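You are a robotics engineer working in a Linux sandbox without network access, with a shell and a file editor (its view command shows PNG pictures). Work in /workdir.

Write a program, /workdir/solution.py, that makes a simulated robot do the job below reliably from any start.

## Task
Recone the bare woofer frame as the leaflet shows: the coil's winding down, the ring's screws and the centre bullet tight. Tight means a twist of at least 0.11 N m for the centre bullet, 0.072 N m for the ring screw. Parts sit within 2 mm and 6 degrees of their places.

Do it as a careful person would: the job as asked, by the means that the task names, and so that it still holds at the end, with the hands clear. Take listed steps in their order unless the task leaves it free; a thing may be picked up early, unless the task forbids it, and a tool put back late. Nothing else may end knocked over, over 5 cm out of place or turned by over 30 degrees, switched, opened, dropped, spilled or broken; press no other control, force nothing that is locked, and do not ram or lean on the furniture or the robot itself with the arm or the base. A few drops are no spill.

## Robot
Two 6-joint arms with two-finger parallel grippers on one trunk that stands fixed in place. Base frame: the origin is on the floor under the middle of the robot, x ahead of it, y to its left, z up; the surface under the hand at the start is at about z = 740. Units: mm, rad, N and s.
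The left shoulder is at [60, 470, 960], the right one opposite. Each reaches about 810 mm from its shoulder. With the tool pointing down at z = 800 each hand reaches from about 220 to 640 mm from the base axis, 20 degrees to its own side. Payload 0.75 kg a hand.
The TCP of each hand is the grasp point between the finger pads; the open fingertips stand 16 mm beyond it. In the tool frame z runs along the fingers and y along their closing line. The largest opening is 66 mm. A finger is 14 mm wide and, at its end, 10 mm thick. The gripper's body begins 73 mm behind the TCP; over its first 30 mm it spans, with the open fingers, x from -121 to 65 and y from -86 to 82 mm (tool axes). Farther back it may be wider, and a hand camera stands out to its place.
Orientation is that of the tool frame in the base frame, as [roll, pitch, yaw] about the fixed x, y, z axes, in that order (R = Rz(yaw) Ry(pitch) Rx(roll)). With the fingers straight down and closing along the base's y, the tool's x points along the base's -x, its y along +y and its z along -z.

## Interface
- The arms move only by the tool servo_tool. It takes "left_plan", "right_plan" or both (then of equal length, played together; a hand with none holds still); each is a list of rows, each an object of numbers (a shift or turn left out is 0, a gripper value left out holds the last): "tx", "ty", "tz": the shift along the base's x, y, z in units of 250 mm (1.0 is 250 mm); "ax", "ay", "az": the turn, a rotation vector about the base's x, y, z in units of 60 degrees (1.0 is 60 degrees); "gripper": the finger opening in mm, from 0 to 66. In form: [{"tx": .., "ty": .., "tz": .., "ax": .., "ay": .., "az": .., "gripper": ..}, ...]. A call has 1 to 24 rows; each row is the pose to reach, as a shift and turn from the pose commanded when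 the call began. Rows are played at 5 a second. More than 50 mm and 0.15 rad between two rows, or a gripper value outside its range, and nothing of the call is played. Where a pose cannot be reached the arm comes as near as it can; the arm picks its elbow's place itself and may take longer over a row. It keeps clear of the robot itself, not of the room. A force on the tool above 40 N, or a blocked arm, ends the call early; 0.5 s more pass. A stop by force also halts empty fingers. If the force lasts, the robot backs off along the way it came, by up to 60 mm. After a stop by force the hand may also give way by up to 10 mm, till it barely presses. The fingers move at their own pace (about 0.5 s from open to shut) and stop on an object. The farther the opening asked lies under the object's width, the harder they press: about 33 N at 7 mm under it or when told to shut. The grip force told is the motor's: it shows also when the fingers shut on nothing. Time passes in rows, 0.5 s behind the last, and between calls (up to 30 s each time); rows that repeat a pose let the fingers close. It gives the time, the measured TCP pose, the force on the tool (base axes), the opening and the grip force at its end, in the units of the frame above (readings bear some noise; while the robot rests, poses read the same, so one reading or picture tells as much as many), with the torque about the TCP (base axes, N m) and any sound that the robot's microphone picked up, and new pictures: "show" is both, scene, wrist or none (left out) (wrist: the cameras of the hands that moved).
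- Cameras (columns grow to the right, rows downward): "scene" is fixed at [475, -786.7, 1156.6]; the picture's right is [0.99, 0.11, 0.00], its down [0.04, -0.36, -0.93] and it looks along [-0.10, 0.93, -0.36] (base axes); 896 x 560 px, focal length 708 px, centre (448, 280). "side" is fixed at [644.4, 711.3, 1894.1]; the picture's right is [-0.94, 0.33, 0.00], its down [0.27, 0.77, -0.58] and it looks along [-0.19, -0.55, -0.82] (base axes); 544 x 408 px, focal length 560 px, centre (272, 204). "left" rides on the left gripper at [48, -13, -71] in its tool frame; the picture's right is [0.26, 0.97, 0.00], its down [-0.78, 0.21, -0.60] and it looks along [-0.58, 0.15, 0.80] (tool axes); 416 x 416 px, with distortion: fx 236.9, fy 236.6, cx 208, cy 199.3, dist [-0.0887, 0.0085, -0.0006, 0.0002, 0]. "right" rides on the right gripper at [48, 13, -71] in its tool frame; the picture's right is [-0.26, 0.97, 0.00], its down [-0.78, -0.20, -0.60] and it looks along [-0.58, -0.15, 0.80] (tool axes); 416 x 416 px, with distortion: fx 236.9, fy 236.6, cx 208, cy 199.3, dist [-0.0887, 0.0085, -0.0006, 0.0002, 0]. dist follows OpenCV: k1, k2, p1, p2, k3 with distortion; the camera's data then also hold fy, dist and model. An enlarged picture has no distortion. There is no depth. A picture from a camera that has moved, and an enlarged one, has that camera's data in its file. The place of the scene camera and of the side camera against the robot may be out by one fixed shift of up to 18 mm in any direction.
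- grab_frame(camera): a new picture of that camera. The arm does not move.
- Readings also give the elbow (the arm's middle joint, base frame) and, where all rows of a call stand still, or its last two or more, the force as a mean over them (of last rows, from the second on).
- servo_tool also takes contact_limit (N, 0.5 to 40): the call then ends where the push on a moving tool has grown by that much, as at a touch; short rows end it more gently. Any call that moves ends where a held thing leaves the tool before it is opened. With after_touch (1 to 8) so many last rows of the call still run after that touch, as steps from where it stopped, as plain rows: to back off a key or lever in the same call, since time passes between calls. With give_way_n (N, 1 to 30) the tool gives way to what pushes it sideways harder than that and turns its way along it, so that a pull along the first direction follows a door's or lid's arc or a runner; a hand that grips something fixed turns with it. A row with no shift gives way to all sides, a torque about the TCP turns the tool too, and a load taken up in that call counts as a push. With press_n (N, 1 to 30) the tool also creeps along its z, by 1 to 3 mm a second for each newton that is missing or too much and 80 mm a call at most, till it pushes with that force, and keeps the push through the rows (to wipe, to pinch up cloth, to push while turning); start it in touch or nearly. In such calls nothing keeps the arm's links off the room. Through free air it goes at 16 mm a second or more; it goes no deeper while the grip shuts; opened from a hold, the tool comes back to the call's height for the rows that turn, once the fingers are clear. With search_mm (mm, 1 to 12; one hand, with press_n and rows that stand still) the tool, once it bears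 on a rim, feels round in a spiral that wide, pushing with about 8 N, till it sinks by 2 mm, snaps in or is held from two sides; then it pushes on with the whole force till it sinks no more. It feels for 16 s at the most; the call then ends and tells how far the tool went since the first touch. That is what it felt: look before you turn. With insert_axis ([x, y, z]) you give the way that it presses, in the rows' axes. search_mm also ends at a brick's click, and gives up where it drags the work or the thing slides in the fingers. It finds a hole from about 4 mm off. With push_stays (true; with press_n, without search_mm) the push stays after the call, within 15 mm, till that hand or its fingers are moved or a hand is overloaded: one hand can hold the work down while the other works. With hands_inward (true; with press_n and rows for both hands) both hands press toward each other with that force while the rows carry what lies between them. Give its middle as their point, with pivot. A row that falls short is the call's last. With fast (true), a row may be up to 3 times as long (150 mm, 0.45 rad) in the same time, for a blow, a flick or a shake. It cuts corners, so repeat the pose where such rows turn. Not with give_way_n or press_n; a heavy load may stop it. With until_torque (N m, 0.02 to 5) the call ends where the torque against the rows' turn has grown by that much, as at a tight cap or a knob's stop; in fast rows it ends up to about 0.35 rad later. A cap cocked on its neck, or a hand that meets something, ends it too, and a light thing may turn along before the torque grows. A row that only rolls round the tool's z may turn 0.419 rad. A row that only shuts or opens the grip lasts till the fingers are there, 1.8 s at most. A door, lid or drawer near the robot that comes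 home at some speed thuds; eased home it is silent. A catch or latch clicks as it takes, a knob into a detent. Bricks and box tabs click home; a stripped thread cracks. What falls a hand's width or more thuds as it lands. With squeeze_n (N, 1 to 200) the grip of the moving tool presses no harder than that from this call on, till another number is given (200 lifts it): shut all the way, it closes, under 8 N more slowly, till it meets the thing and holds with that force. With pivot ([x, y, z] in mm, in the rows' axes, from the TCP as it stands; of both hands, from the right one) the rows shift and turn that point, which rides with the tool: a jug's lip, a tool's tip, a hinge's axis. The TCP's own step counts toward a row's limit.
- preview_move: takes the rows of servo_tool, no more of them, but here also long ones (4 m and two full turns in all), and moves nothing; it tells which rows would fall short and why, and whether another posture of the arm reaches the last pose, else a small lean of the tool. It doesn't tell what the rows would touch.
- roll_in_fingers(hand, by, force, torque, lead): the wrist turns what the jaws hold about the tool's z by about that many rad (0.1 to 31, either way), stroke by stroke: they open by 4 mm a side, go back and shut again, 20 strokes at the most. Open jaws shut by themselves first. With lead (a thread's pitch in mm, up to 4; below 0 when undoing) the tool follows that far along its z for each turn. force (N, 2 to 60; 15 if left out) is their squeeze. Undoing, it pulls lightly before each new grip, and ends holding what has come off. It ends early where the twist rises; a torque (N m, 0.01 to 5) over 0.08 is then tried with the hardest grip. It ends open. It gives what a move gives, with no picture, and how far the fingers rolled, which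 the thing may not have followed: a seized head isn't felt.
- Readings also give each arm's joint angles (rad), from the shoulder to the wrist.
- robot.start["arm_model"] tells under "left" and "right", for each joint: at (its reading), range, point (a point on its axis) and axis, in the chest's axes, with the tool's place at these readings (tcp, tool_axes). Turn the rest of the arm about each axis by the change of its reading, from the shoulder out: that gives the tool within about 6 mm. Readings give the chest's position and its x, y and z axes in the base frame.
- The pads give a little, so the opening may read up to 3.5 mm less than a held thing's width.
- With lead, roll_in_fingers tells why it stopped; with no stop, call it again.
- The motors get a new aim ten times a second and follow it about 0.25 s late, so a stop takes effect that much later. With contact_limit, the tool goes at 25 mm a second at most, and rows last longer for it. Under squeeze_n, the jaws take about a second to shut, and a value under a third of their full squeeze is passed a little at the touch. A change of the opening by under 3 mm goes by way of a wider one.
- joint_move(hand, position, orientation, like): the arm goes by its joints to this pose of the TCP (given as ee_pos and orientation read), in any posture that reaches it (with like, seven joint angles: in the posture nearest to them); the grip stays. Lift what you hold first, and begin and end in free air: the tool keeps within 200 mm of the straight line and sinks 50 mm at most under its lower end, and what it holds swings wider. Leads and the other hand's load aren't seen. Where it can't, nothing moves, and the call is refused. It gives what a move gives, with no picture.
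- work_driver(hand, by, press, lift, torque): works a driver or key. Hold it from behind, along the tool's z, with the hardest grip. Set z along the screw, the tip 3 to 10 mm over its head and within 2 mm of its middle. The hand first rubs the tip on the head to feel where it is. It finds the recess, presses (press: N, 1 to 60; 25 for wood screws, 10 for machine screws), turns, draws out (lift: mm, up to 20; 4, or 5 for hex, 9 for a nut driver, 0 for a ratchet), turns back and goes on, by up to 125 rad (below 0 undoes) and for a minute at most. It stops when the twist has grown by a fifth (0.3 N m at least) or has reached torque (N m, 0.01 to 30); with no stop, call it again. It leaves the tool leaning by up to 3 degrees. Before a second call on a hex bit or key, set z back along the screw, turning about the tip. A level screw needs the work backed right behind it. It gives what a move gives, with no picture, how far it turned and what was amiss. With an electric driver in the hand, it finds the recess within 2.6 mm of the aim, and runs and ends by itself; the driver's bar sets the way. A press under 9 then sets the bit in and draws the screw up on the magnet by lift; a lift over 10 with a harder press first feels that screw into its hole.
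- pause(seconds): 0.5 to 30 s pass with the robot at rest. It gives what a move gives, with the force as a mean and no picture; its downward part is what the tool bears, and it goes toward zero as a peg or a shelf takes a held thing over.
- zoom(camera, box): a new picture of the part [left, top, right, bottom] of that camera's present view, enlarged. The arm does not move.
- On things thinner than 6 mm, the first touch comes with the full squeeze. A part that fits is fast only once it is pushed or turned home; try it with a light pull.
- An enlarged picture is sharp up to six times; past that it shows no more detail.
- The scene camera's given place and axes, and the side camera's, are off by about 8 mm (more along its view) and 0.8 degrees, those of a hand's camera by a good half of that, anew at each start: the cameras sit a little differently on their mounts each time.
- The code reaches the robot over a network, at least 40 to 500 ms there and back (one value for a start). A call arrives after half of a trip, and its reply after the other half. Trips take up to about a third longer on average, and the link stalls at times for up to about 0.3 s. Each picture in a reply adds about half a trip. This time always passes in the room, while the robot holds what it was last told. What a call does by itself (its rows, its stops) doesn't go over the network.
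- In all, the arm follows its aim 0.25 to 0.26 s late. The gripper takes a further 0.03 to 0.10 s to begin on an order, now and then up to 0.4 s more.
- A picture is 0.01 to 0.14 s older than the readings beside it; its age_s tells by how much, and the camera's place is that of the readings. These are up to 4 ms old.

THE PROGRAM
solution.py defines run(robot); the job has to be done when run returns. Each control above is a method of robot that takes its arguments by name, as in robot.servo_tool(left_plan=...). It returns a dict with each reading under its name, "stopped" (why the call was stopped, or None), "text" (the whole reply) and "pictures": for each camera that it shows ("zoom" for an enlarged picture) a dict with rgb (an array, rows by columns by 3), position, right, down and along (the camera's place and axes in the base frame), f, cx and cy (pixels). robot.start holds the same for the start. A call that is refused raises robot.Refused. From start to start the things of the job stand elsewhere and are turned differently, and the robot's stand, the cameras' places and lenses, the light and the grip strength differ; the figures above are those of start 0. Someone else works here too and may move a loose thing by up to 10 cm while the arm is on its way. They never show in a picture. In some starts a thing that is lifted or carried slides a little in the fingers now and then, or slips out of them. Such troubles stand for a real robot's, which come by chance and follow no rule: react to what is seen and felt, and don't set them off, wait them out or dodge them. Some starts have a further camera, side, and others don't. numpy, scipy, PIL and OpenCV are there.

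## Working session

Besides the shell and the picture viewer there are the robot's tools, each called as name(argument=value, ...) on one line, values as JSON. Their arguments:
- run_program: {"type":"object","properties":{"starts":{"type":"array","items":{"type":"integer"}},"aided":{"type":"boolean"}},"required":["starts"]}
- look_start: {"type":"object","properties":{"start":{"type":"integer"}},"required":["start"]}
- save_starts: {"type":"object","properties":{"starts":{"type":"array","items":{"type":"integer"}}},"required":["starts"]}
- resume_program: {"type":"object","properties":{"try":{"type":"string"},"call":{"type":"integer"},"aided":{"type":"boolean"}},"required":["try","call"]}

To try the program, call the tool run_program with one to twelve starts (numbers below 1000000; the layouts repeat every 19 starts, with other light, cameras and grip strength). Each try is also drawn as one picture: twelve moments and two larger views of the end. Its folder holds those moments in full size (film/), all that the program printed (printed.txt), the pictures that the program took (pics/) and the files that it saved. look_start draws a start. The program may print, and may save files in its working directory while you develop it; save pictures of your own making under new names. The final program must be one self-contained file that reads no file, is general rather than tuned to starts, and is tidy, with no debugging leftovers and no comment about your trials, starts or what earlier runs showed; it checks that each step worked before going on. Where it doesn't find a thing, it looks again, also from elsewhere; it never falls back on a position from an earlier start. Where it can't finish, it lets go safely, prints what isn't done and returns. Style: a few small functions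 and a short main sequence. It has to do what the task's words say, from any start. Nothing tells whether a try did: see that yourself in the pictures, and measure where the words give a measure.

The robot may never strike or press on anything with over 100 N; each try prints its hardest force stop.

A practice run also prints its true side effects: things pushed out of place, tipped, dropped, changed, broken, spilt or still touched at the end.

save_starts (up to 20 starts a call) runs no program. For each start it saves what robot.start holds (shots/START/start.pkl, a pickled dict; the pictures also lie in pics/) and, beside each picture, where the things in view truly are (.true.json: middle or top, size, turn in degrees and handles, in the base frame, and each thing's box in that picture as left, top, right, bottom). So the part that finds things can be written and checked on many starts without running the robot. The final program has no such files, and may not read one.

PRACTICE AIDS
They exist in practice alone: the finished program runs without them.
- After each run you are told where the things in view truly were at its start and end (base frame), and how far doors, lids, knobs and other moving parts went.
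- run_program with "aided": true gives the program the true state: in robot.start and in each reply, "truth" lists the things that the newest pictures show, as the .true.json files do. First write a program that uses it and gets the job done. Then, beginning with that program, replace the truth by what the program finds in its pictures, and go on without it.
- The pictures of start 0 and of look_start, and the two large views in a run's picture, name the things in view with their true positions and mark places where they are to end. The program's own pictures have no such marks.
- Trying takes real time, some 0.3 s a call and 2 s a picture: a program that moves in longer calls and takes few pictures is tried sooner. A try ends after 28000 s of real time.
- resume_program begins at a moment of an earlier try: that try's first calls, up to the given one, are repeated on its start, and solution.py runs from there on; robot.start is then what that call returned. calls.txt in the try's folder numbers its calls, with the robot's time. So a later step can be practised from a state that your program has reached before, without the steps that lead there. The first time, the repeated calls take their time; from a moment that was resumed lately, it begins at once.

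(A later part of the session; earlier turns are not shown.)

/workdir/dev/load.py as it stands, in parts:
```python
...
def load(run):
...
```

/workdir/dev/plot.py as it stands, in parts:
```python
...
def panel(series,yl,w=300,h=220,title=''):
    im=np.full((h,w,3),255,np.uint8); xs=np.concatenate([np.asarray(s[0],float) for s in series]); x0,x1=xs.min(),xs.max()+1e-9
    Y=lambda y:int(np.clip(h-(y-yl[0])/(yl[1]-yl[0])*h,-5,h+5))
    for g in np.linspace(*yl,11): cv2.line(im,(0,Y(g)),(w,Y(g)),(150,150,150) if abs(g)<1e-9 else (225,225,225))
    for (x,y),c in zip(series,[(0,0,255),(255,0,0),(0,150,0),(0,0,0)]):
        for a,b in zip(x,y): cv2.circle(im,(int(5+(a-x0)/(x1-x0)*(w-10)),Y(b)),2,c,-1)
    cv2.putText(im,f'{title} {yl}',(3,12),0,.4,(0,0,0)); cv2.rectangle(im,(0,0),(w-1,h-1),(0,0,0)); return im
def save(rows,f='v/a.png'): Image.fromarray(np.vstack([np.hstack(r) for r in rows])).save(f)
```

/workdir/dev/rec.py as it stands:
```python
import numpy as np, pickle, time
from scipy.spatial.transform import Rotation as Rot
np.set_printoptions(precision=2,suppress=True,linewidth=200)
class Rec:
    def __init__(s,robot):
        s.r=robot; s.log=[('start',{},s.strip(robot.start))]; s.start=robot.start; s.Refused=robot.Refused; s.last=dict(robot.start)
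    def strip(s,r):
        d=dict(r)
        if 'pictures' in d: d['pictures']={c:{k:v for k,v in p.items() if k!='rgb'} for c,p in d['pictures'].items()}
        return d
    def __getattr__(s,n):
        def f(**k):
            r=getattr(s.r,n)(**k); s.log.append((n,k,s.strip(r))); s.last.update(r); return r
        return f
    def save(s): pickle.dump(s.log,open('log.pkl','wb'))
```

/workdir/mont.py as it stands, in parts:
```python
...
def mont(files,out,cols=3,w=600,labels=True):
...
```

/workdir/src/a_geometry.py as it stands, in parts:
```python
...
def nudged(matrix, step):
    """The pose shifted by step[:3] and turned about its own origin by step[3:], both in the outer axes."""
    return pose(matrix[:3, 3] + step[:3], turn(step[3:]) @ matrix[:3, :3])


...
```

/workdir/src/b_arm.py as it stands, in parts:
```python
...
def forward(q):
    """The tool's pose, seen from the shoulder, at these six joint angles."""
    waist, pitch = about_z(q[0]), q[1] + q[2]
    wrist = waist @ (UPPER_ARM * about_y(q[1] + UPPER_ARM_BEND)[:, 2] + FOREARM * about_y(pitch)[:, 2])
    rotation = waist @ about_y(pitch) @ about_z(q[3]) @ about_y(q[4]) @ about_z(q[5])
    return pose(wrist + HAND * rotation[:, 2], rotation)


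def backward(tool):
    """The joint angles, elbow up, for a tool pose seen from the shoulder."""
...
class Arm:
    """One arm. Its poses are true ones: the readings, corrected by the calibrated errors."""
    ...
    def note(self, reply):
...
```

```bash
cd /workdir; ls . src dev runs; cat build.sh; cat src/a_geometry.py src/b_arm.py
```

```text
.:
__pycache__
build.sh
dev
mont.py
pics
runs
shots
solution.py
src
start0
v

dev:
base.py
cal.pkl
cal.py
cal2.py
cal3.py
e1.py
e2.py
e3.py
e4.py
e5.py
geo.py
kin.py
load.py
p5.py
play.py
play2.py
play3.py
plot.py
rec.py
t1.py

runs:
002_start1
003_start1
004_start0
004_start10
005_start1
006_start1
006_start20
007_start1
008_start1
009_start7

src:
a_geometry.py
b_arm.py
#!/bin/bash
# build.sh [dev file]: library pieces + recorder + experiment
cd /workdir; if [ -n "$1" ]; then cat src/[a-y]_*.py dev/rec.py "$@" > solution.py; else cat src/*.py > solution.py; fi; python3 -m py_compile solution.py
"""Recone the woofer: coil, spider, cone, clamp ring, four screws, centre bullet.

The arms' readings are off by millimetres and degrees, so each arm is first calibrated on the woofer
frame with its hand camera. Parts are located, on the bench and in the fingers, by fitting their outlines.
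Lengths are in mm; poses are 4 x 4 matrices in the base frame.
"""
import cv2
import numpy as np
from scipy.ndimage import map_coordinates
from scipy.optimize import least_squares
from scipy.spatial.transform import Rotation

BENCH = 740.0
RIM = 805.0
UP = np.array([0.0, 0.0, 1.0])
inv, norm = np.linalg.inv, np.linalg.norm


class Trouble(Exception):
    """A step could not be done."""


# ---------------------------------------------------------------- geometry

def turn(vector):
    return cv2.Rodrigues(np.array(vector, float))[0]


def turn_vector(rotation):
    return Rotation.from_matrix(rotation).as_rotvec()


def about_y(angle):
    return turn([0, angle, 0])


def about_z(angle):
    return turn([0, 0, angle])


def pose(position=(0, 0, 0), rotation=None):
    matrix = np.eye(4)
    matrix[:3, 3] = position
    if rotation is not None:
        matrix[:3, :3] = rotation
    return matrix


def nudged(matrix, step):
    """The pose shifted by step[:3] and turned about its own origin by step[3:], both in the outer axes."""
    return pose(matrix[:3, 3] + step[:3], turn(step[3:]) @ matrix[:3, :3])


def shifted(matrix, shift):
    return pose(matrix[:3, 3] + shift, matrix[:3, :3])


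def gap(start, end):
    """The step that nudges one pose onto another."""
    return np.r_[end[:3, 3] - start[:3, 3], turn_vector(end[:3, :3] @ start[:3, :3].T)]


def placed(matrix, points):
    return np.asarray(points, float) @ matrix[:3, :3].T + matrix[:3, 3]


def heading(vector):
    return np.arctan2(vector[1], vector[0])


def level(angle):
    return np.stack([np.cos(angle), np.sin(angle), np.zeros_like(angle)], -1)


def wrapped(angle, period=2 * np.pi):
    return (angle + period / 2) % period - period / 2


def hand_down(yaw, tilt=0.0):
    """Fingers down, leaning by tilt about their closing line so that they point toward yaw."""
    return about_z(yaw) @ about_y(np.pi - tilt)


# ---------------------------------------------------------------- arms

UPPER_ARM, UPPER_ARM_BEND, FOREARM, HAND = 305.85, 0.196, 300.0, 199.8
REACH = 597.0
JOINT_GIVE = np.array([4.0, 7.5, 5.0, 25.0, 13.0, 0.0]) / 1000  # rad of lag for each N m
LEAD_UP = np.array([1.5, 17.0, 6.5, 2.0, 4.0, 2.0]) / 1000  # lag at which friction lets a joint go
LEAD_DOWN = np.array([1.5, 25.0, 6.5, 2.0, 4.0, 2.0]) / 1000
DEGREE = np.pi / 180
ERROR_SPREAD = np.r_[np.array([1, 1, 1, 3, 3, 3]) * DEGREE, [4.0] * 3, [0.5 * DEGREE] * 2, [4.0] * 3, [0.5 * DEGREE] * 3]


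def forward(q):
    """The tool's pose, seen from the shoulder, at these six joint angles."""
    waist, pitch = about_z(q[0]), q[1] + q[2]
    wrist = waist @ (UPPER_ARM * about_y(q[1] + UPPER_ARM_BEND)[:, 2] + FOREARM * about_y(pitch)[:, 2])
    rotation = waist @ about_y(pitch) @ about_z(q[3]) @ about_y(q[4]) @ about_z(q[5])
    return pose(wrist + HAND * rotation[:, 2], rotation)


def backward(tool):
    """The joint angles, elbow up, for a tool pose seen from the shoulder."""
    wrist = tool[:3, 3] - HAND * tool[:3, 2]
    span = min(norm(wrist), UPPER_ARM + FOREARM - 1e-3)
    bend = np.arccos((span ** 2 - UPPER_ARM ** 2 - FOREARM ** 2) / (2 * UPPER_ARM * FOREARM))
    upper = np.arctan2(norm(wrist[:2]), wrist[2]) - np.arctan2(FOREARM * np.sin(bend), UPPER_ARM + FOREARM * np.cos(bend))
    rest = (about_z(heading(wrist)) @ about_y(upper + bend)).T @ tool[:3, :3]
    return np.array([heading(wrist), upper - UPPER_ARM_BEND, bend + UPPER_ARM_BEND, heading(rest[:, 2]),
                     np.arccos(np.clip(rest[2, 2], -1, 1)), np.arctan2(rest[2, 1], -rest[2, 0])])


def jacobian(q):
    return np.array([gap(forward(q), forward(q + step)) for step in np.eye(6) * 1e-5]).T / 1e-5


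def lead(travel):
    """How far the command must run ahead of joints that are to travel this way."""
    return np.where(travel > 0, LEAD_UP, LEAD_DOWN) * np.clip(travel / 0.0008, -1, 1)


def camera_pose(picture):
    axes = np.array([picture["right"], picture["down"], picture["along"]]).T
    return pose(picture["position"], Rotation.from_matrix(axes).as_matrix())


class Arm:
    """One arm. Its poses are true ones: the readings, corrected by the calibrated errors."""

    def __init__(self, robot, name):
        self.robot, self.name = robot, name
        self.side = 1 if name == "left" else -1
        self.shoulder = np.array(robot.start["arm_model"][name]["point"][1]) + robot.start["chest position"]
        self.error = np.zeros(len(ERROR_SPREAD))
        self.lens = robot.start["pictures"][name]
        self.note(robot.start)
        self.mount = inv(shifted(forward(self.q), self.shoulder)) @ camera_pose(self.lens)

    def note(self, reply):
        rotation = Rotation.from_euler("xyz", reply[self.name + "_orientation"]).as_matrix()
        self.q = backward(pose(reply[self.name + "_ee_pos"] - self.shoulder, rotation))
        self.opening = reply[self.name + "_gripper_width"]
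        self.reply = reply
        force, arm = np.array(reply[self.name + "_wrist_force"]), jacobian(self.q)
        moment = reply[self.name + "_moment"] - np.cross(HAND * rotation[:, 2], force) / 1000
        self.lag = -JOINT_GIVE * (arm.T @ np.r_[force / 1000, moment])
        return reply

    def base(self, error):
        return pose(self.shoulder + error[6:9], turn([error[9], error[10], 0]))

    def tool(self, q=None, error=None):
        q, error = self.q if q is None else q, self.error if error is None else error
        return self.base(error) @ forward(q + error[:6])

    def eye(self, error=None):
        """The hand camera's pose in the tool frame."""
        return nudged(self.mount, (self.error if error is None else error)[11:])

    def joints(self, tool):
        return backward(inv(self.base(self.error)) @ tool) - self.error[:6]

    def reaches(self, tool, margin=0.0):
        q = self.joints(tool)
        span = norm(tool[:3, 3] - HAND * tool[:3, 2] - self.base(self.error)[:3, 3])
        return 200 < span < REACH - margin and abs(q[3]) < 1.5 and 0.3 < q[4] < 2.1 and abs(q[5]) < 2.85

    def send(self, aims, gripper=None, **options):
        """Plays rows that take the motors' command through these joint angles."""
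        command, rows = forward(self.q + self.lag), []
        for aim in aims:
            step = gap(command, forward(aim)) / np.repeat([250, np.pi / 3], 3)
            rows.append(dict(zip(("tx", "ty", "tz", "ax", "ay", "az"), map(float, step))))
            if gripper is not None:
                rows[-1]["gripper"] = float(gripper)
        return self.note(self.robot.servo_tool(**{self.name + "_plan": rows}, **options))

    def move(self, goal, pace=28.0, **options):
        """Moves the tool in a straight line, leading each joint so that friction does not bend the line."""
        while True:
            start = self.tool()
            step = gap(start, goal)
            count = int(np.ceil(max(norm(step[:3]) / pace, norm(step[3:]) / 0.1, 1)))
            path = [self.q] + [self.joints(nudged(start, step * (i + 1) / count)) for i in range(min(count, 21))]
            aims = [b + lead((b - a) * count) for a, b in zip(path, path[1:])]
            reply = self.send(aims + [aims[-1], aims[-1], path[-1]], **options)
            if count <= 21 or reply["stopped"]:
                return reply

    def settle(self, goal, tolerance=0.4, tries=8):
        """Homes in on a pose. The shoulder sticks most, so the other joints take the last millimetres."""
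        urge, last = np.zeros(6), np.zeros(6)
        for _ in range(tries):
            miss = gap(self.tool(), goal)
            if norm(miss[:3]) < tolerance and norm(miss[3:]) < 0.02:
                return True
            travel = self.joints(goal) - self.q
            if abs(travel[1]) < 0.007:
                weight = np.repeat([1, 25], 3)
                free = [0, 2, 3, 4, 5]
                travel[1] = 0
                travel[free] = np.linalg.lstsq(jacobian(self.q)[:, free] * weight[:, None], miss * weight, rcond=None)[0]
            urge = np.where(travel * last > 0, urge + 0.5 * travel, 0)
            aim, last = self.q + travel, travel
            self.send([aim + lead(travel) + urge] * 3 + [aim])
        return norm(gap(self.tool(), goal)[:3]) < tolerance
```

```bash
cd /workdir; cat dev/rec.py dev/load.py dev/geo.py dev/cal.py dev/e3.py; cat mont.py dev/plot.py
```

```text
import numpy as np, pickle, time
from scipy.spatial.transform import Rotation as Rot
np.set_printoptions(precision=2,suppress=True,linewidth=200)
class Rec:
    def __init__(s,robot):
        s.r=robot; s.log=[('start',{},s.strip(robot.start))]; s.start=robot.start; s.Refused=robot.Refused; s.last=dict(robot.start)
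    def strip(s,r):
        d=dict(r)
        if 'pictures' in d: d['pictures']={c:{k:v for k,v in p.items() if k!='rgb'} for c,p in d['pictures'].items()}
        return d
    def __getattr__(s,n):
        def f(**k):
            r=getattr(s.r,n)(**k); s.log.append((n,k,s.strip(r))); s.last.update(r); return r
        return f
    def save(s): pickle.dump(s.log,open('log.pkl','wb'))
import pickle,glob,json,numpy as np,cv2
from PIL import Image
def load(run):
    log=pickle.load(open(f'{run}/log.pkl','rb'))
    fs=sorted([f for f in glob.glob(f'{run}/pics/*.png') if not f.split('/')[-1].startswith('000_')],key=lambda f:int(f.split('/')[-1].split('_')[0]))
    out=[];last=dict(log[0][2]);i=0
    for k,(n,a,r) in enumerate(log[1:]):
        last.update({x:y for x,y in r.items() if x!='pictures'})
        for c,p in (r.get('pictures') or {}).items():
            p=dict(p); p['file']=fs[i]; i+=1; p['rgb']=np.array(Image.open(p['file']).convert('RGB')); p['cam']=a.get('camera',c); p['read']=dict(last); p['call']=k+1
            out.append(p)
    return log,out
import numpy as np,cv2
from scipy.spatial.transform import Rotation as Rot
from scipy.optimize import least_squares
from scipy.ndimage import map_coordinates,gaussian_filter
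np.set_printoptions(precision=2,suppress=True,linewidth=200)
def camRc(p): 
    R=np.array([p['right'],p['down'],p['along']]); U,_,V=np.linalg.svd(R); return U@V,np.array(p['position'],float)
def proj(p,R,c,X):
    v=(np.atleast_2d(X)-c)@R.T; return v[:,:2]/v[:,2:]*p['f']+[p['cx'],p['cy']]-.5
def brass(p):
    im=p['rgb'].astype(float); s=(im[...,0]-im[...,2])/(im.sum(2)+30); m=(s>.10)&(im[...,1]>im[...,2]*1.1)&(im[...,0]>im[...,1])
    m=cv2.dilate(m.astype(np.uint8),np.ones((3,3)))
    n,l,st,ce=cv2.connectedComponentsWithStats(m)
    return np.array([[st[i,0]+st[i,2]/2-.5,st[i,1]+st[i,3]/2-.5] for i in range(1,n) if 15<st[i,4]<500 and st[i,2]<40])
def rectify(p,R,c,X0,half,res):
    g=np.arange(-half,half,res); xx,yy=np.meshgrid(g,-g)
    u=proj(p,R,c,np.c_[xx.ravel(),yy.ravel(),0*xx.ravel()]+X0).astype(np.float32)
    return cv2.remap(p['rgb'],u[:,0].reshape(xx.shape),u[:,1].reshape(xx.shape),cv2.INTER_CUBIC)
import sys; sys.path.insert(0,'/workdir/dev'); sys.path.insert(0,'/workdir')
from load import *; from geo import *
import itertools
def upd(R,c,x): return R@Rot.from_rotvec(x[:3]).as_matrix().T,c+x[3:]
def circ(cx,cy,r,z,n):
    a=np.arange(n)*2*np.pi/n; N=np.c_[np.cos(a),np.sin(a),0*a]; return N*r+[cx,cy,z],N
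def edges(p,R,c,X,N,ch,w,pol):
    u=proj(p,R,c,X); t=proj(p,R,c,X+.1*np.cross([0,0,1],N))-u; n=np.c_[t[:,1],-t[:,0]]; n/=np.linalg.norm(n,axis=1)[:,None]
    n*=np.sign(((proj(p,R,c,X+.1*N)-u)*n).sum(1))[:,None]
    s=np.arange(-w-.5,w+.51,.5); q=u[:,None]+s[None,:,None]*n[:,None]
    v=map_coordinates(ch,[q[...,1],q[...,0]],order=1,cval=np.nan)
    g=(v[:,2:]-v[:,:-2]); g=np.abs(g) if pol==0 else g*pol
    ok=~np.isnan(g).any(1); g=np.nan_to_num(g); k=np.clip(g.argmax(1),1,g.shape[1]-2); i=np.arange(len(k))
    a,b,d=g[i,k-1],g[i,k],g[i,k+1]; off=s[k+1]+.25*(a-d)/np.minimum(a-2*b+d,-1e-9)
    ok&=(b>=a)&(b>=d)
    return u+off[:,None]*n,n,np.where(ok,b,0)
G=dict(top=[74.6,0],bot=[74.6,-9],io=[4.7,0],ii=[3.3,0])
def measure(p,R,c,F,yaw,w,G):
    im=gaussian_filter(p['rgb'].astype(float),(.6,.6,0)); L=np.log(im.mean(2)+10); B=(im[...,0]-im[...,2])/(im.sum(2)+30)
    out=[]
    X,N=circ(F[0],F[1],G['top'][0],F[2]+G['top'][1],180); face=((c-X)*N).sum(1)>0
    for nm,m in (('top',~face),('bot',face)):
        X,N=circ(F[0],F[1],G[nm][0],F[2]+G[nm][1],180)
        if m.any():
            u,n,g=edges(p,R,c,X[m],N[m],L,w,1); k=g>.15; out.append((nm,np.tile(F,(k.sum(),1)),N[m][k],u[k],n[k]))
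    for a in yaw+np.pi/4+np.arange(4)*np.pi/2:
        C=F+68*np.array([np.cos(a),np.sin(a),0])
        for nm,pol in (('io',-1),('ii',1)):
            X,N=circ(C[0],C[1],G[nm][0],C[2],20); u,n,g=edges(p,R,c,X,N,L,min(w,2),pol); k=g>.1; out.append((nm,np.tile(C,(k.sum(),1)),N[k],u[k],n[k]))
    return out
def resid(p,R,c,E,G):
    return np.concatenate([((proj(p,R,c,C+N*G[nm][0]+[0,0,G[nm][1]])-u)*n).sum(1) for nm,C,N,u,n in E if len(C)])
def framefit(p,F,yaw,G=G,bias=None):
    R,c=camRc(p); a=yaw+np.pi/4+np.arange(4)*np.pi/2; X=F+68*np.c_[np.cos(a),np.sin(a),0*a]
    U=brass(p); U0=proj(p,R,c,X); best=None
    for i in range(4):
        for u in U:
            d=u-U0[i]
            if np.linalg.norm(d)>70: continue
            D=np.linalg.norm((U0+d)[:,None]-U[None],axis=2); sc=np.minimum(D.min(1),25).sum()
            if best is None or sc<best[0]: best=(sc,D.argmin(1),D.min(1)<25)
    if best is None or best[2].sum()<3: return None
    k=best[2]; Um=U[best[1]][k]
    s=least_squares(lambda x:np.r_[(proj(p,*upd(R,c,x),X[k])-Um).ravel(),x[:3]/.06,x[3:]/10],np.zeros(6)); R,c=upd(R,c,s.x)
    for w in (5,3,2,1.5):
        E=measure(p,R,c,F,yaw,w,G)
        s=least_squares(lambda x:resid(p,*upd(R,c,x),E,G),np.zeros(6),loss='cauchy',f_scale=.4,x_scale=[.005]*3+[1]*3); R,c=upd(R,c,s.x)
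    cov=np.linalg.inv(s.jac.T@s.jac)*.3**2
    return R,c,E,np.median(np.abs(s.fun)),(np.abs(s.fun)<.7).sum(),np.sqrt(np.diag(cov))
if __name__=='__main__':
    res=[]
    for run in ('../runs/004_start0','../runs/004_start10'):
        log,P=load(run); t=[t for t in log[0][2]['truth'] if 'woofer' in t['name']][0]; F=np.array(t['centre'][:2]+[805.]); yaw=np.radians(t['yaw'])
        for h in ('left','right'):
            for p in [p for p in P if p['cam']==h][:34]:
                r=framefit(p,F,yaw)
                if r and r[4]>170 and r[3]<.4: res.append((run,p,r))
    print(len(res))
    sub=res[::3]
    def f(x):
        g=dict(top=x[0:2],bot=x[2:4],io=[x[4],0],ii=[x[5],0])
        return np.concatenate([resid(p,*upd(r[0],r[1],x[6+6*i:12+6*i]),r[2],g) for i,(_,p,r) in enumerate(sub)])
    s=least_squares(f,np.r_[74.6,0,74.6,-9,4.7,3.3,np.zeros(6*len(sub))],loss='cauchy',f_scale=.4,x_scale='jac',max_nfev=15); print(s.x[:6],np.median(np.abs(s.fun)))
def run(robot):
    R=Rec(robot); rng=np.random.default_rng(1); out=[]
    try:
        arms=[Arm(R,'left'),Arm(R,'right')]
        for a in arms: a.move(pose([250,a.side*400,1030],hand_down(-a.side*.3)))
        for a in arms:
            for k in range(4):
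                p=np.array([rng.uniform(300,400),a.side*rng.uniform(30,300),rng.uniform(870,900)])
                if k==3: p=a.shoulder+585*level(-a.side*.9)-[0,0,80]
                az=heading(p-a.shoulder); T=pose(p,hand_down(az+rng.uniform(-1,1)*(k==1),.3*(k==2)))
                for d in ([0,0,0],[0,0,-30],[0,0,-6],[1.5,0,0],[0,0,10]):
                    T=shifted(T,d); n0=len(R.log)
                    a.move(T,pace=28 if d==[0,0,0] else 5); e0=gap(T,a.tool()); a.settle(T)
                    errs=[]
                    for n,_,r in R.log[n0:]: errs.append(round(float(norm(np.array(r[a.name+'_ee_pos'])-T[:3,3])),1))
                    e=gap(T,a.tool()); a.note(R.pause(seconds=2))
                    out.append(f"{a.name[0]} {k} {d} first {e0[:3].round(1)} {errs} deg {np.degrees(norm(e[3:])):.1f} later {norm(gap(T,a.tool())[:3]):.1f}")
            a.move(pose([250,a.side*400,1030],hand_down(-a.side*.3)))
    finally:
        R.save(); open('out.txt','w').write('\n'.join(out))
import sys
from PIL import Image, ImageDraw
def mont(files,out,cols=3,w=600,labels=True):
    ims=[Image.open(f).convert('RGB') if isinstance(f,str) else Image.fromarray(f) for f in files]
    ims=[i.resize((w,int(i.height*w/i.width)),Image.LANCZOS) for i in ims]
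    h=max(i.height for i in ims); rows=(len(ims)+cols-1)//cols
    M=Image.new('RGB',(w*cols,h*rows))
    for k,i in enumerate(ims):
        if labels and isinstance(files[k],str): ImageDraw.Draw(i).text((3,3),files[k].split('/')[-1],fill=(255,255,0))
        M.paste(i,((k%cols)*w,(k//cols)*h))
    M.save(out)
if __name__=='__main__':
    mont(sys.argv[4:],sys.argv[1],int(sys.argv[2]),int(sys.argv[3]))
import numpy as np,cv2
from PIL import Image
def panel(series,yl,w=300,h=220,title=''):
    im=np.full((h,w,3),255,np.uint8); xs=np.concatenate([np.asarray(s[0],float) for s in series]); x0,x1=xs.min(),xs.max()+1e-9
    Y=lambda y:int(np.clip(h-(y-yl[0])/(yl[1]-yl[0])*h,-5,h+5))
    for g in np.linspace(*yl,11): cv2.line(im,(0,Y(g)),(w,Y(g)),(150,150,150) if abs(g)<1e-9 else (225,225,225))
    for (x,y),c in zip(series,[(0,0,255),(255,0,0),(0,150,0),(0,0,0)]):
        for a,b in zip(x,y): cv2.circle(im,(int(5+(a-x0)/(x1-x0)*(w-10)),Y(b)),2,c,-1)
    cv2.putText(im,f'{title} {yl}',(3,12),0,.4,(0,0,0)); cv2.rectangle(im,(0,0),(w-1,h-1),(0,0,0)); return im
def save(rows,f='v/a.png'): Image.fromarray(np.vstack([np.hstack(r) for r in rows])).save(f)
```

View /workdir/start0/pics/000_scene.png

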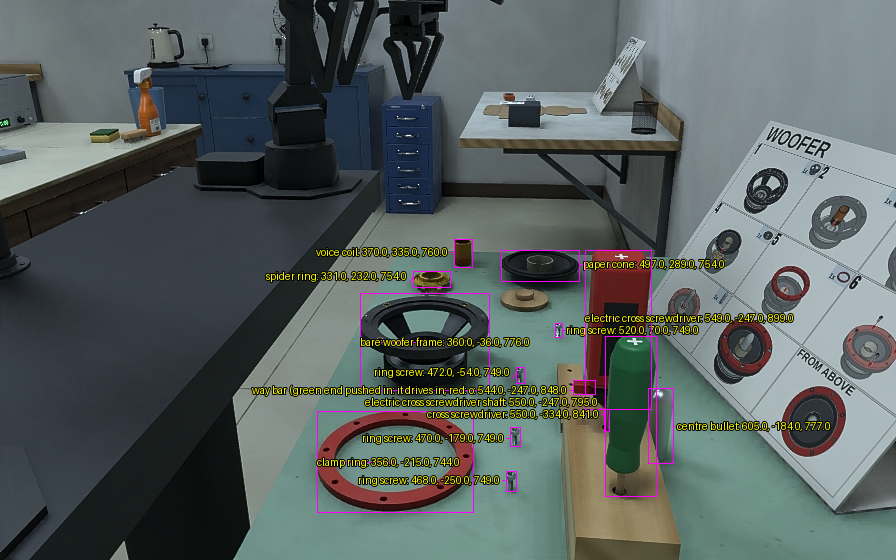

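```bash
cd /workdir; ls shots/0 shots/0/pics; python3 - <<'E'
import json,glob
for s in range(19):
    T={}
    for f in sorted(glob.glob(f'shots/{s}/pics/*.true.json')):
        d=json.load(open(f))
        if s==0 and 'scene' in f: print(json.dumps(d)[:1800])
        items=d if isinstance(d,list) else d.get('things',d)
        for t in items:
            c=t.get('centre') or t.get('top')
            T[(t['name'],tuple(c))]=t
    out=[]
    for (n,c),t in sorted(T.items()):
        k={'bare woofer frame':'F','voice coil':'coil','spider ring':'sp','paper cone':'cone','clamp ring':'ring','centre bullet':'bul','ring screw':'s','electric cross screwdriver':'E'}.get(n)
        if k: out.append(f"{k}({c[0]:.0f},{c[1]:.0f}" + (f",{c[2]:.0f}" if k=='cone' else '')+(f",y{t['yaw']:.0f}" if k=='F' else '')+")")
    print(s,' '.join(out))
E
```

```text
shots/0:
pics
start.pkl

shots/0/pics:
000_left.json
000_left.png
000_left.true.json
000_right.json
000_right.png
000_right.true.json
000_scene.json
000_scene.png
000_scene.true.json
000_side.json
000_side.png
000_side.true.json
{"time_s": 0.0, "things": [{"name": "bare woofer frame", "centre": [360.0, -36.0, 776.0], "size": [149.0, 149.0, 72.0], "yaw": -84.0, "tilt": 0, "foot_top_z": [740.0, 812.0], "box": [360, 293, 489, 390]}, {"name": "voice coil", "centre": [370.0, 335.0, 760.0], "size": [29.0, 29.0, 40.0], "yaw": 162.0, "tilt": 0, "foot_top_z": [740.0, 780.0], "box": [454, 239, 472, 267]}, {"name": "spider ring", "centre": [331.0, 232.0, 754.0], "size": [58.0, 58.0, 8.0], "yaw": -90.0, "tilt": 0, "foot_top_z": [750.0, 758.0], "box": [413, 271, 450, 287]}, {"name": "paper cone", "centre": [497.0, 289.0, 754.0], "size": [123.0, 123.0, 28.0], "yaw": -97.0, "tilt": 0, "foot_top_z": [740.0, 768.0], "box": [501, 250, 579, 281]}, {"name":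 "clamp ring", "centre": [356.0, -215.0, 744.0], "size": [150.0, 150.0, 8.0], "yaw": -88.0, "tilt": 0, "foot_top_z": [740.0, 748.0], "box": [317, 411, 473, 512]}, {"name": "centre bullet", "centre": [605.0, -184.0, 777.0], "size": [23.0, 23.0, 74.0], "yaw": -32.0, "tilt": 0, "foot_top_z": [740.0, 814.0], "box": [648, 388, 673, 463]}, {"name": "ring screw", "centre": [470.0, -179.0, 749.0], "size": [9.0, 9.0, 18.0], "yaw": -28.0, "tilt": 0, "foot_top_z": [740.0, 758.0], "box": [510, 427, 520, 446]}, {"name": "ring screw", "centre": [520.0, 70.0, 749.0], "size": [9.0, 9.0, 18.0], "yaw": -96.0, "tilt": 0, "foot_top_z": [740.0, 758.0], "box": [555, 323, 562, 337]}, {"name": "ring screw", "centre": [472.0, -54.0, 749.0], "size": [9.0, 9.0, 18.0], "yaw": 24.0, "tilt": 0, "foot_top_z": [740.0, 758.0], "box": [516, 367, 524, 383]}, {"name": "ring screw", "centre": [468.0, -250.0, 749.0], "size": [9.0, 9.0, 18.0], "yaw": -104.0, "tilt": 0, "foot_top_z": [740.0, 758.0], "box": [506, 471, 516, 491]}, {"name": "electric cross screwdriver", "centre": [549.0, -247.0, 899.0], 
0 F(360,-36,y-84) bul(605,-184) ring(356,-215) E(549,-247) cone(497,289,754) s(468,-250) s(470,-179) s(472,-54) s(520,70) sp(331,232) coil(370,335)
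1 F(359,81,y-102) bul(504,-91) ring(392,-195) E(549,-148) cone(495,355,754) s(382,-83) s(494,101) s(560,216) s(574,85) sp(338,323) coil(403,203)
2 F(371,114,y-177) bul(519,179) ring(387,-117) E(549,-147) cone(470,334,758) s(295,-64) s(471,210) s(481,-68) s(491,49) sp(329,324) coil(504,117)
3 F(395,-33,y97) bul(555,13) ring(405,-257) E(549,-248) cone(502,287,754) s(329,124) s(434,-302) s(502,87) s(563,138) sp(330,224) coil(346,326)
4 F(412,29,y-86) bul(591,89) ring(446,-176) E(599,-198) cone(569,221,759) s(362,-79) s(424,189) s(475,-80) s(518,8) sp(388,285) coil(373,170)
5 F(373,53,y-94) bul(570,113) ring(377,-219) E(549,-198) cone(475,230,762) s(314,-57) s(462,-52) s(483,-17) s(558,57) sp(333,283) coil(492,117)
6 F(415,-112,y-92) bul(550,-53) ring(371,-304) E(549,-348) cone(520,119,755) s(282,-98) s(547,-91) s(579,-105) s(609,-137) sp(335,130) coil(342,29)
7 F(351,-48,y91) bul(480,-94) ring(401,-321) E(549,-248) cone(475,180,762) s(294,117) s(358,-189) s(381,98) s(567,175) sp(335,230) coil(491,69)
8 F(365,-76,y85) bul(573,-128) ring(385,-320) E(549,-347) cone(517,114,758) s(297,43) s(359,-207) s(426,-426) s(477,-270) sp(335,130) coil(535,-64)
9 F(368,-18,y-90) bul(528,41) ring(394,-254) E(549,-248) cone(475,180,762) s(332,-132) s(376,-120) s(491,75) s(596,230) sp(335,230) coil(324,117)
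10 F(377,22,y-87) bul(517,156) ring(361,-159) E(549,-198) cone(464,281,758) s(421,-244) s(455,150) s(472,-127) s(479,-69) sp(335,280) coil(316,398)
11 F(343,54,y180) bul(490,83) ring(320,-139) E(499,-198) cone(432,289,755) s(300,-242) s(446,66) s(487,193) s(538,-5) sp(281,273) coil(418,180)
12 F(331,-43,y-84) bul(518,81) ring(316,-282) E(499,-298) cone(449,235,754) s(333,-282) s(432,-295) s(436,-61) s(495,-33) sp(289,179) coil(515,28)
13 F(385,-21,y176) bul(620,26) ring(347,-225) E(549,-248) cone(487,230,758) s(313,-125) s(445,-221) s(587,-164) s(617,97) sp(339,224) coil(347,102)
14 F(366,-10,y-4) bul(520,57) ring(387,-211) E(549,-248) cone(498,230,758) s(312,-189) s(349,-216) s(407,103) s(470,97) sp(327,226) coil(325,119)
15 F(356,131,y8) bul(475,172) ring(383,-134) E(549,-148) cone(483,368,754) s(394,-7) s(484,-106) s(501,117) s(584,84) sp(333,327) coil(331,260)
16 F(406,19,y-167) bul(551,242) ring(364,-218) E(549,-198) cone(453,326,754) s(357,171) s(378,-117) s(475,-120) s(476,135) sp(335,280) coil(419,226)
17 F(403,-22,y4) bul(496,-188) ring(412,-326) E(549,-298) cone(469,179,758) s(285,26) s(370,-184) s(406,-171) s(613,-105) sp(335,180) coil(569,-33)
18 F(359,1,y-8) bul(432,125) ring(401,-202) E(549,-198) cone(471,342,754) s(308,127) s(405,162) s(494,-23) s(511,55) sp(341,283) coil(561,212)
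```

```bash
cd /workdir; ls runs/004_start0/pics | tail -14; ls v; python3 - <<'E'
import sys,glob; sys.path.insert(0,'dev')
from load import *; from mont import mont
log,P=load('runs/004_start0')
print([(i,p['cam']) for i,p in enumerate(P)][::6])
L=[p['rgb'] for p in P if p['cam']=='left'][34:]+[p['rgb'] for p in P if p['cam']=='right'][34:]
L+=[P[0]['rgb'],P[5]['rgb']]
mont(L,'v/a.png',4,416)
E
```

```text
190_zoom.json
190_zoom.png
192_zoom.json
192_zoom.png
194_zoom.json
194_zoom.png
196_zoom.json
196_zoom.png
198_zoom.json
198_zoom.png
202_zoom.json
202_zoom.png
204_zoom.json
204_zoom.png
a.png
b.png
scenes0.png
scenes1.png
scenes2.png
scenes3.png
[(0, 'left'), (6, 'left'), (12, 'left'), (18, 'left'), (24, 'left'), (30, 'left'), (36, 'left'), (42, 'right'), (48, 'right'), (54, 'right'), (60, 'right'), (66, 'right'), (72, 'right')]
```

View /workdir/v/a.png

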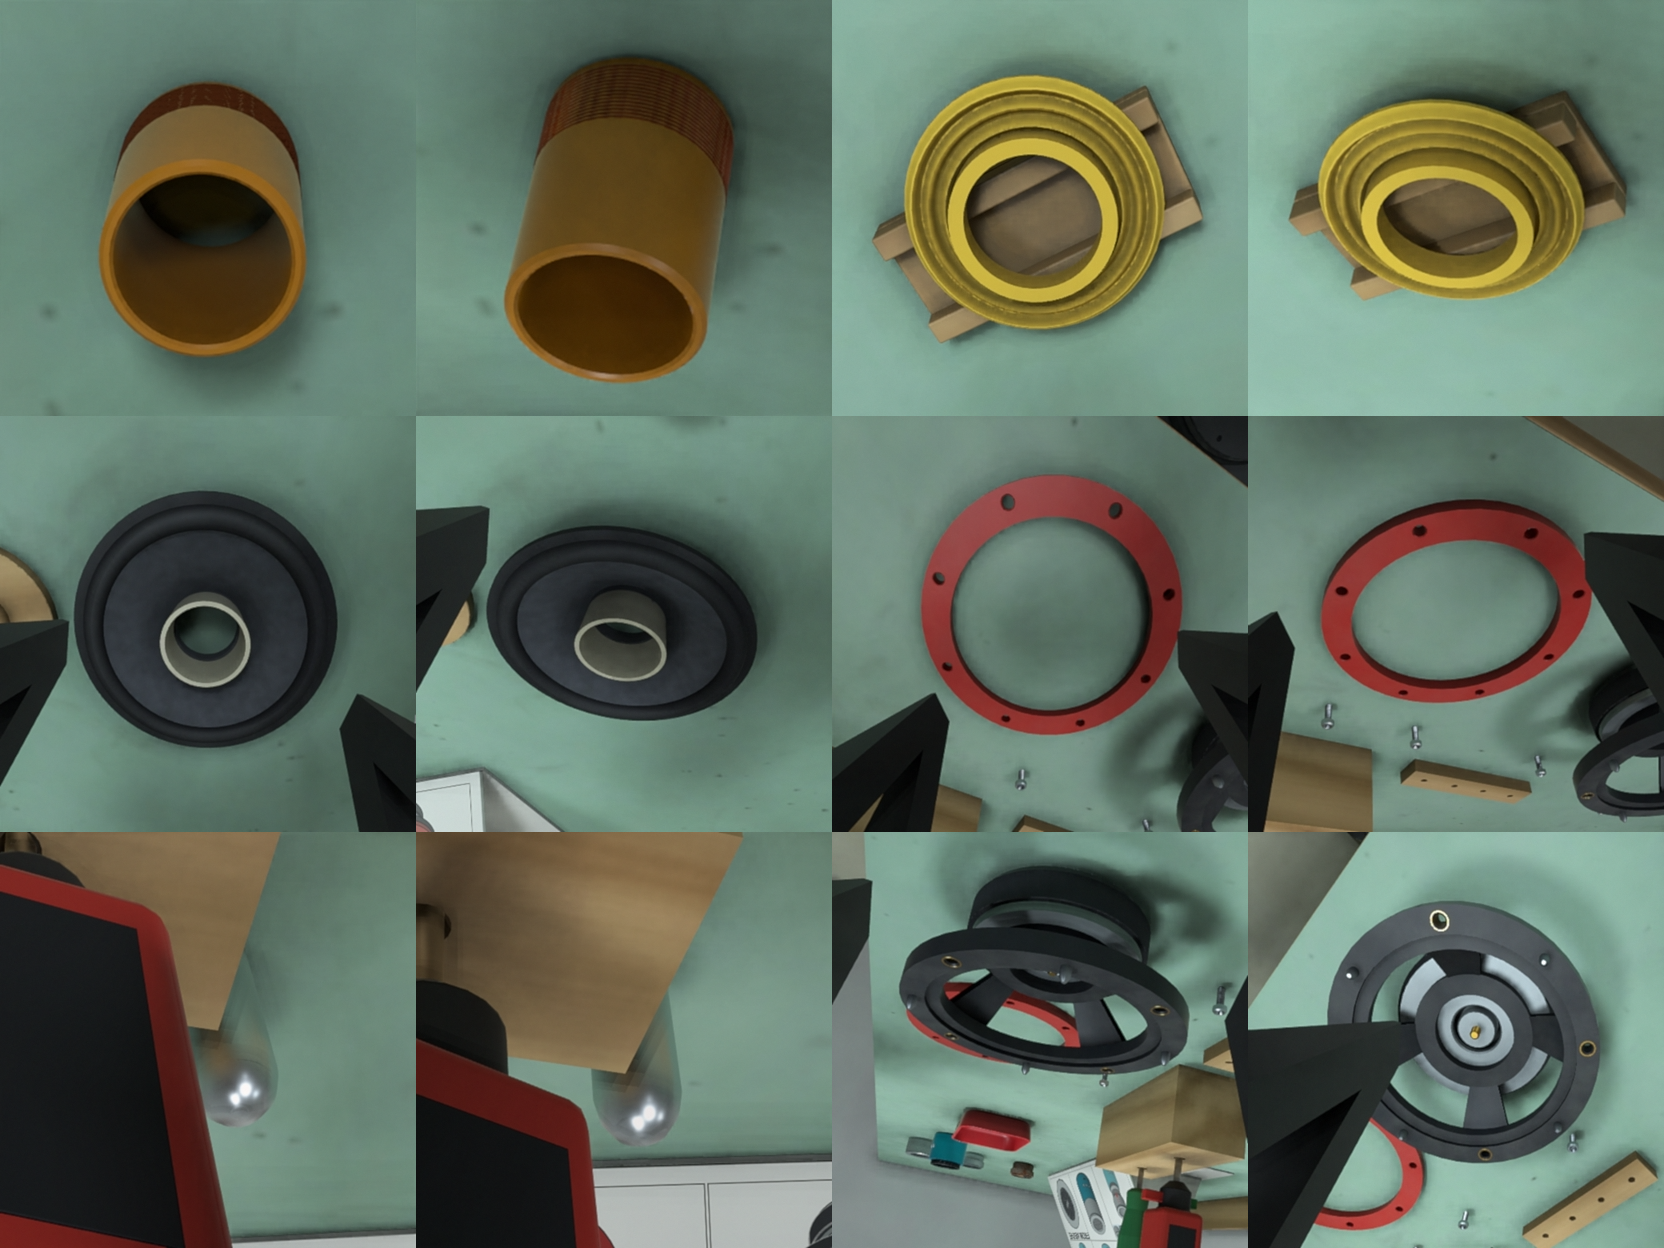

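```bash
cd /workdir; cat dev/e5.py; cat > dev/q1.py <<'E'
import sys,pickle; sys.path.insert(0,'/workdir/dev')
exec(open('/workdir/src/a_geometry.py').read()); exec(open('/workdir/src/b_arm.py').read())
from plot import *
np.set_printoptions(precision=2,suppress=True,linewidth=200)
log=pickle.load(open(sys.argv[1]+'/log.pkl','rb'))
class R: start=log[0][2]
rows=[]
for name in ('left','right'):
    a=Arm(R,name); cmd=forward(a.q); D=[];L=[]
    for n,k,r in log[1:]:
        if n=='servo_tool' and name+'_plan' in k:
            w=k[name+'_plan'][-1]; cmd=nudged(cmd,np.array([w.get(x,0) for x in ('tx','ty','tz','ax','ay','az')])*np.repeat([250,np.pi/3],3))
            a.note(r); D.append(backward(cmd)-a.q-a.lag); L.append(a.lag)
            if r['stopped']: print(len(D),r['stopped']); cmd=forward(a.q+a.lag)
    D=np.array(D)*1000; L=np.array(L)*1000
    rows.append([panel([(np.arange(len(D)),D[:,j]),(np.arange(len(D)),L[:,j])],(-25,25),title=f'{name} j{j}') for j in range(5)])
save(rows)
E
python3 dev/q1.py runs/009_start7
```

```text
def run(robot):
    R=Rec(robot); out=[]
    try:
        arms=[Arm(R,'left'),Arm(R,'right')]
        for a in arms: a.move(pose([250,a.side*400,1030],hand_down(-a.side*.3))); a.lag*=0
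        a=arms[0]; p=[360,80,880]
        T=pose(p,hand_down(heading(np.array(p)-a.shoulder))); a.move(T); a.note(R.pause(seconds=2))
        q0=a.q.copy(); c=np.zeros(6)
        for j,s in enumerate((1,3,1.5,1.5,1.5)):
            rec=[]
            for d in [0]+[1]*22+[-1]*22:
                c1=c.copy(); c1[j]+=d*s/1000
                a.lag=q0+c-a.q; w=np.array([0,0,0,0,0,.025]); a.send([q0+c1-w,q0+c1+w,q0+c1]); c=c1; rec.append(np.r_[a.reply['clock'],c,a.q-q0,a.reply[a.name+'_wrist_force'],a.reply[a.name+'_moment'],a.q])
            out.append(np.array(rec))
    finally:
        pickle.dump(out,open('out.pkl','wb'))
127 stopped in row 3 (right hand): the force on the tool passed its limit at 40 N (the readings are from after the stop); the commanded pose is now the measured one
```

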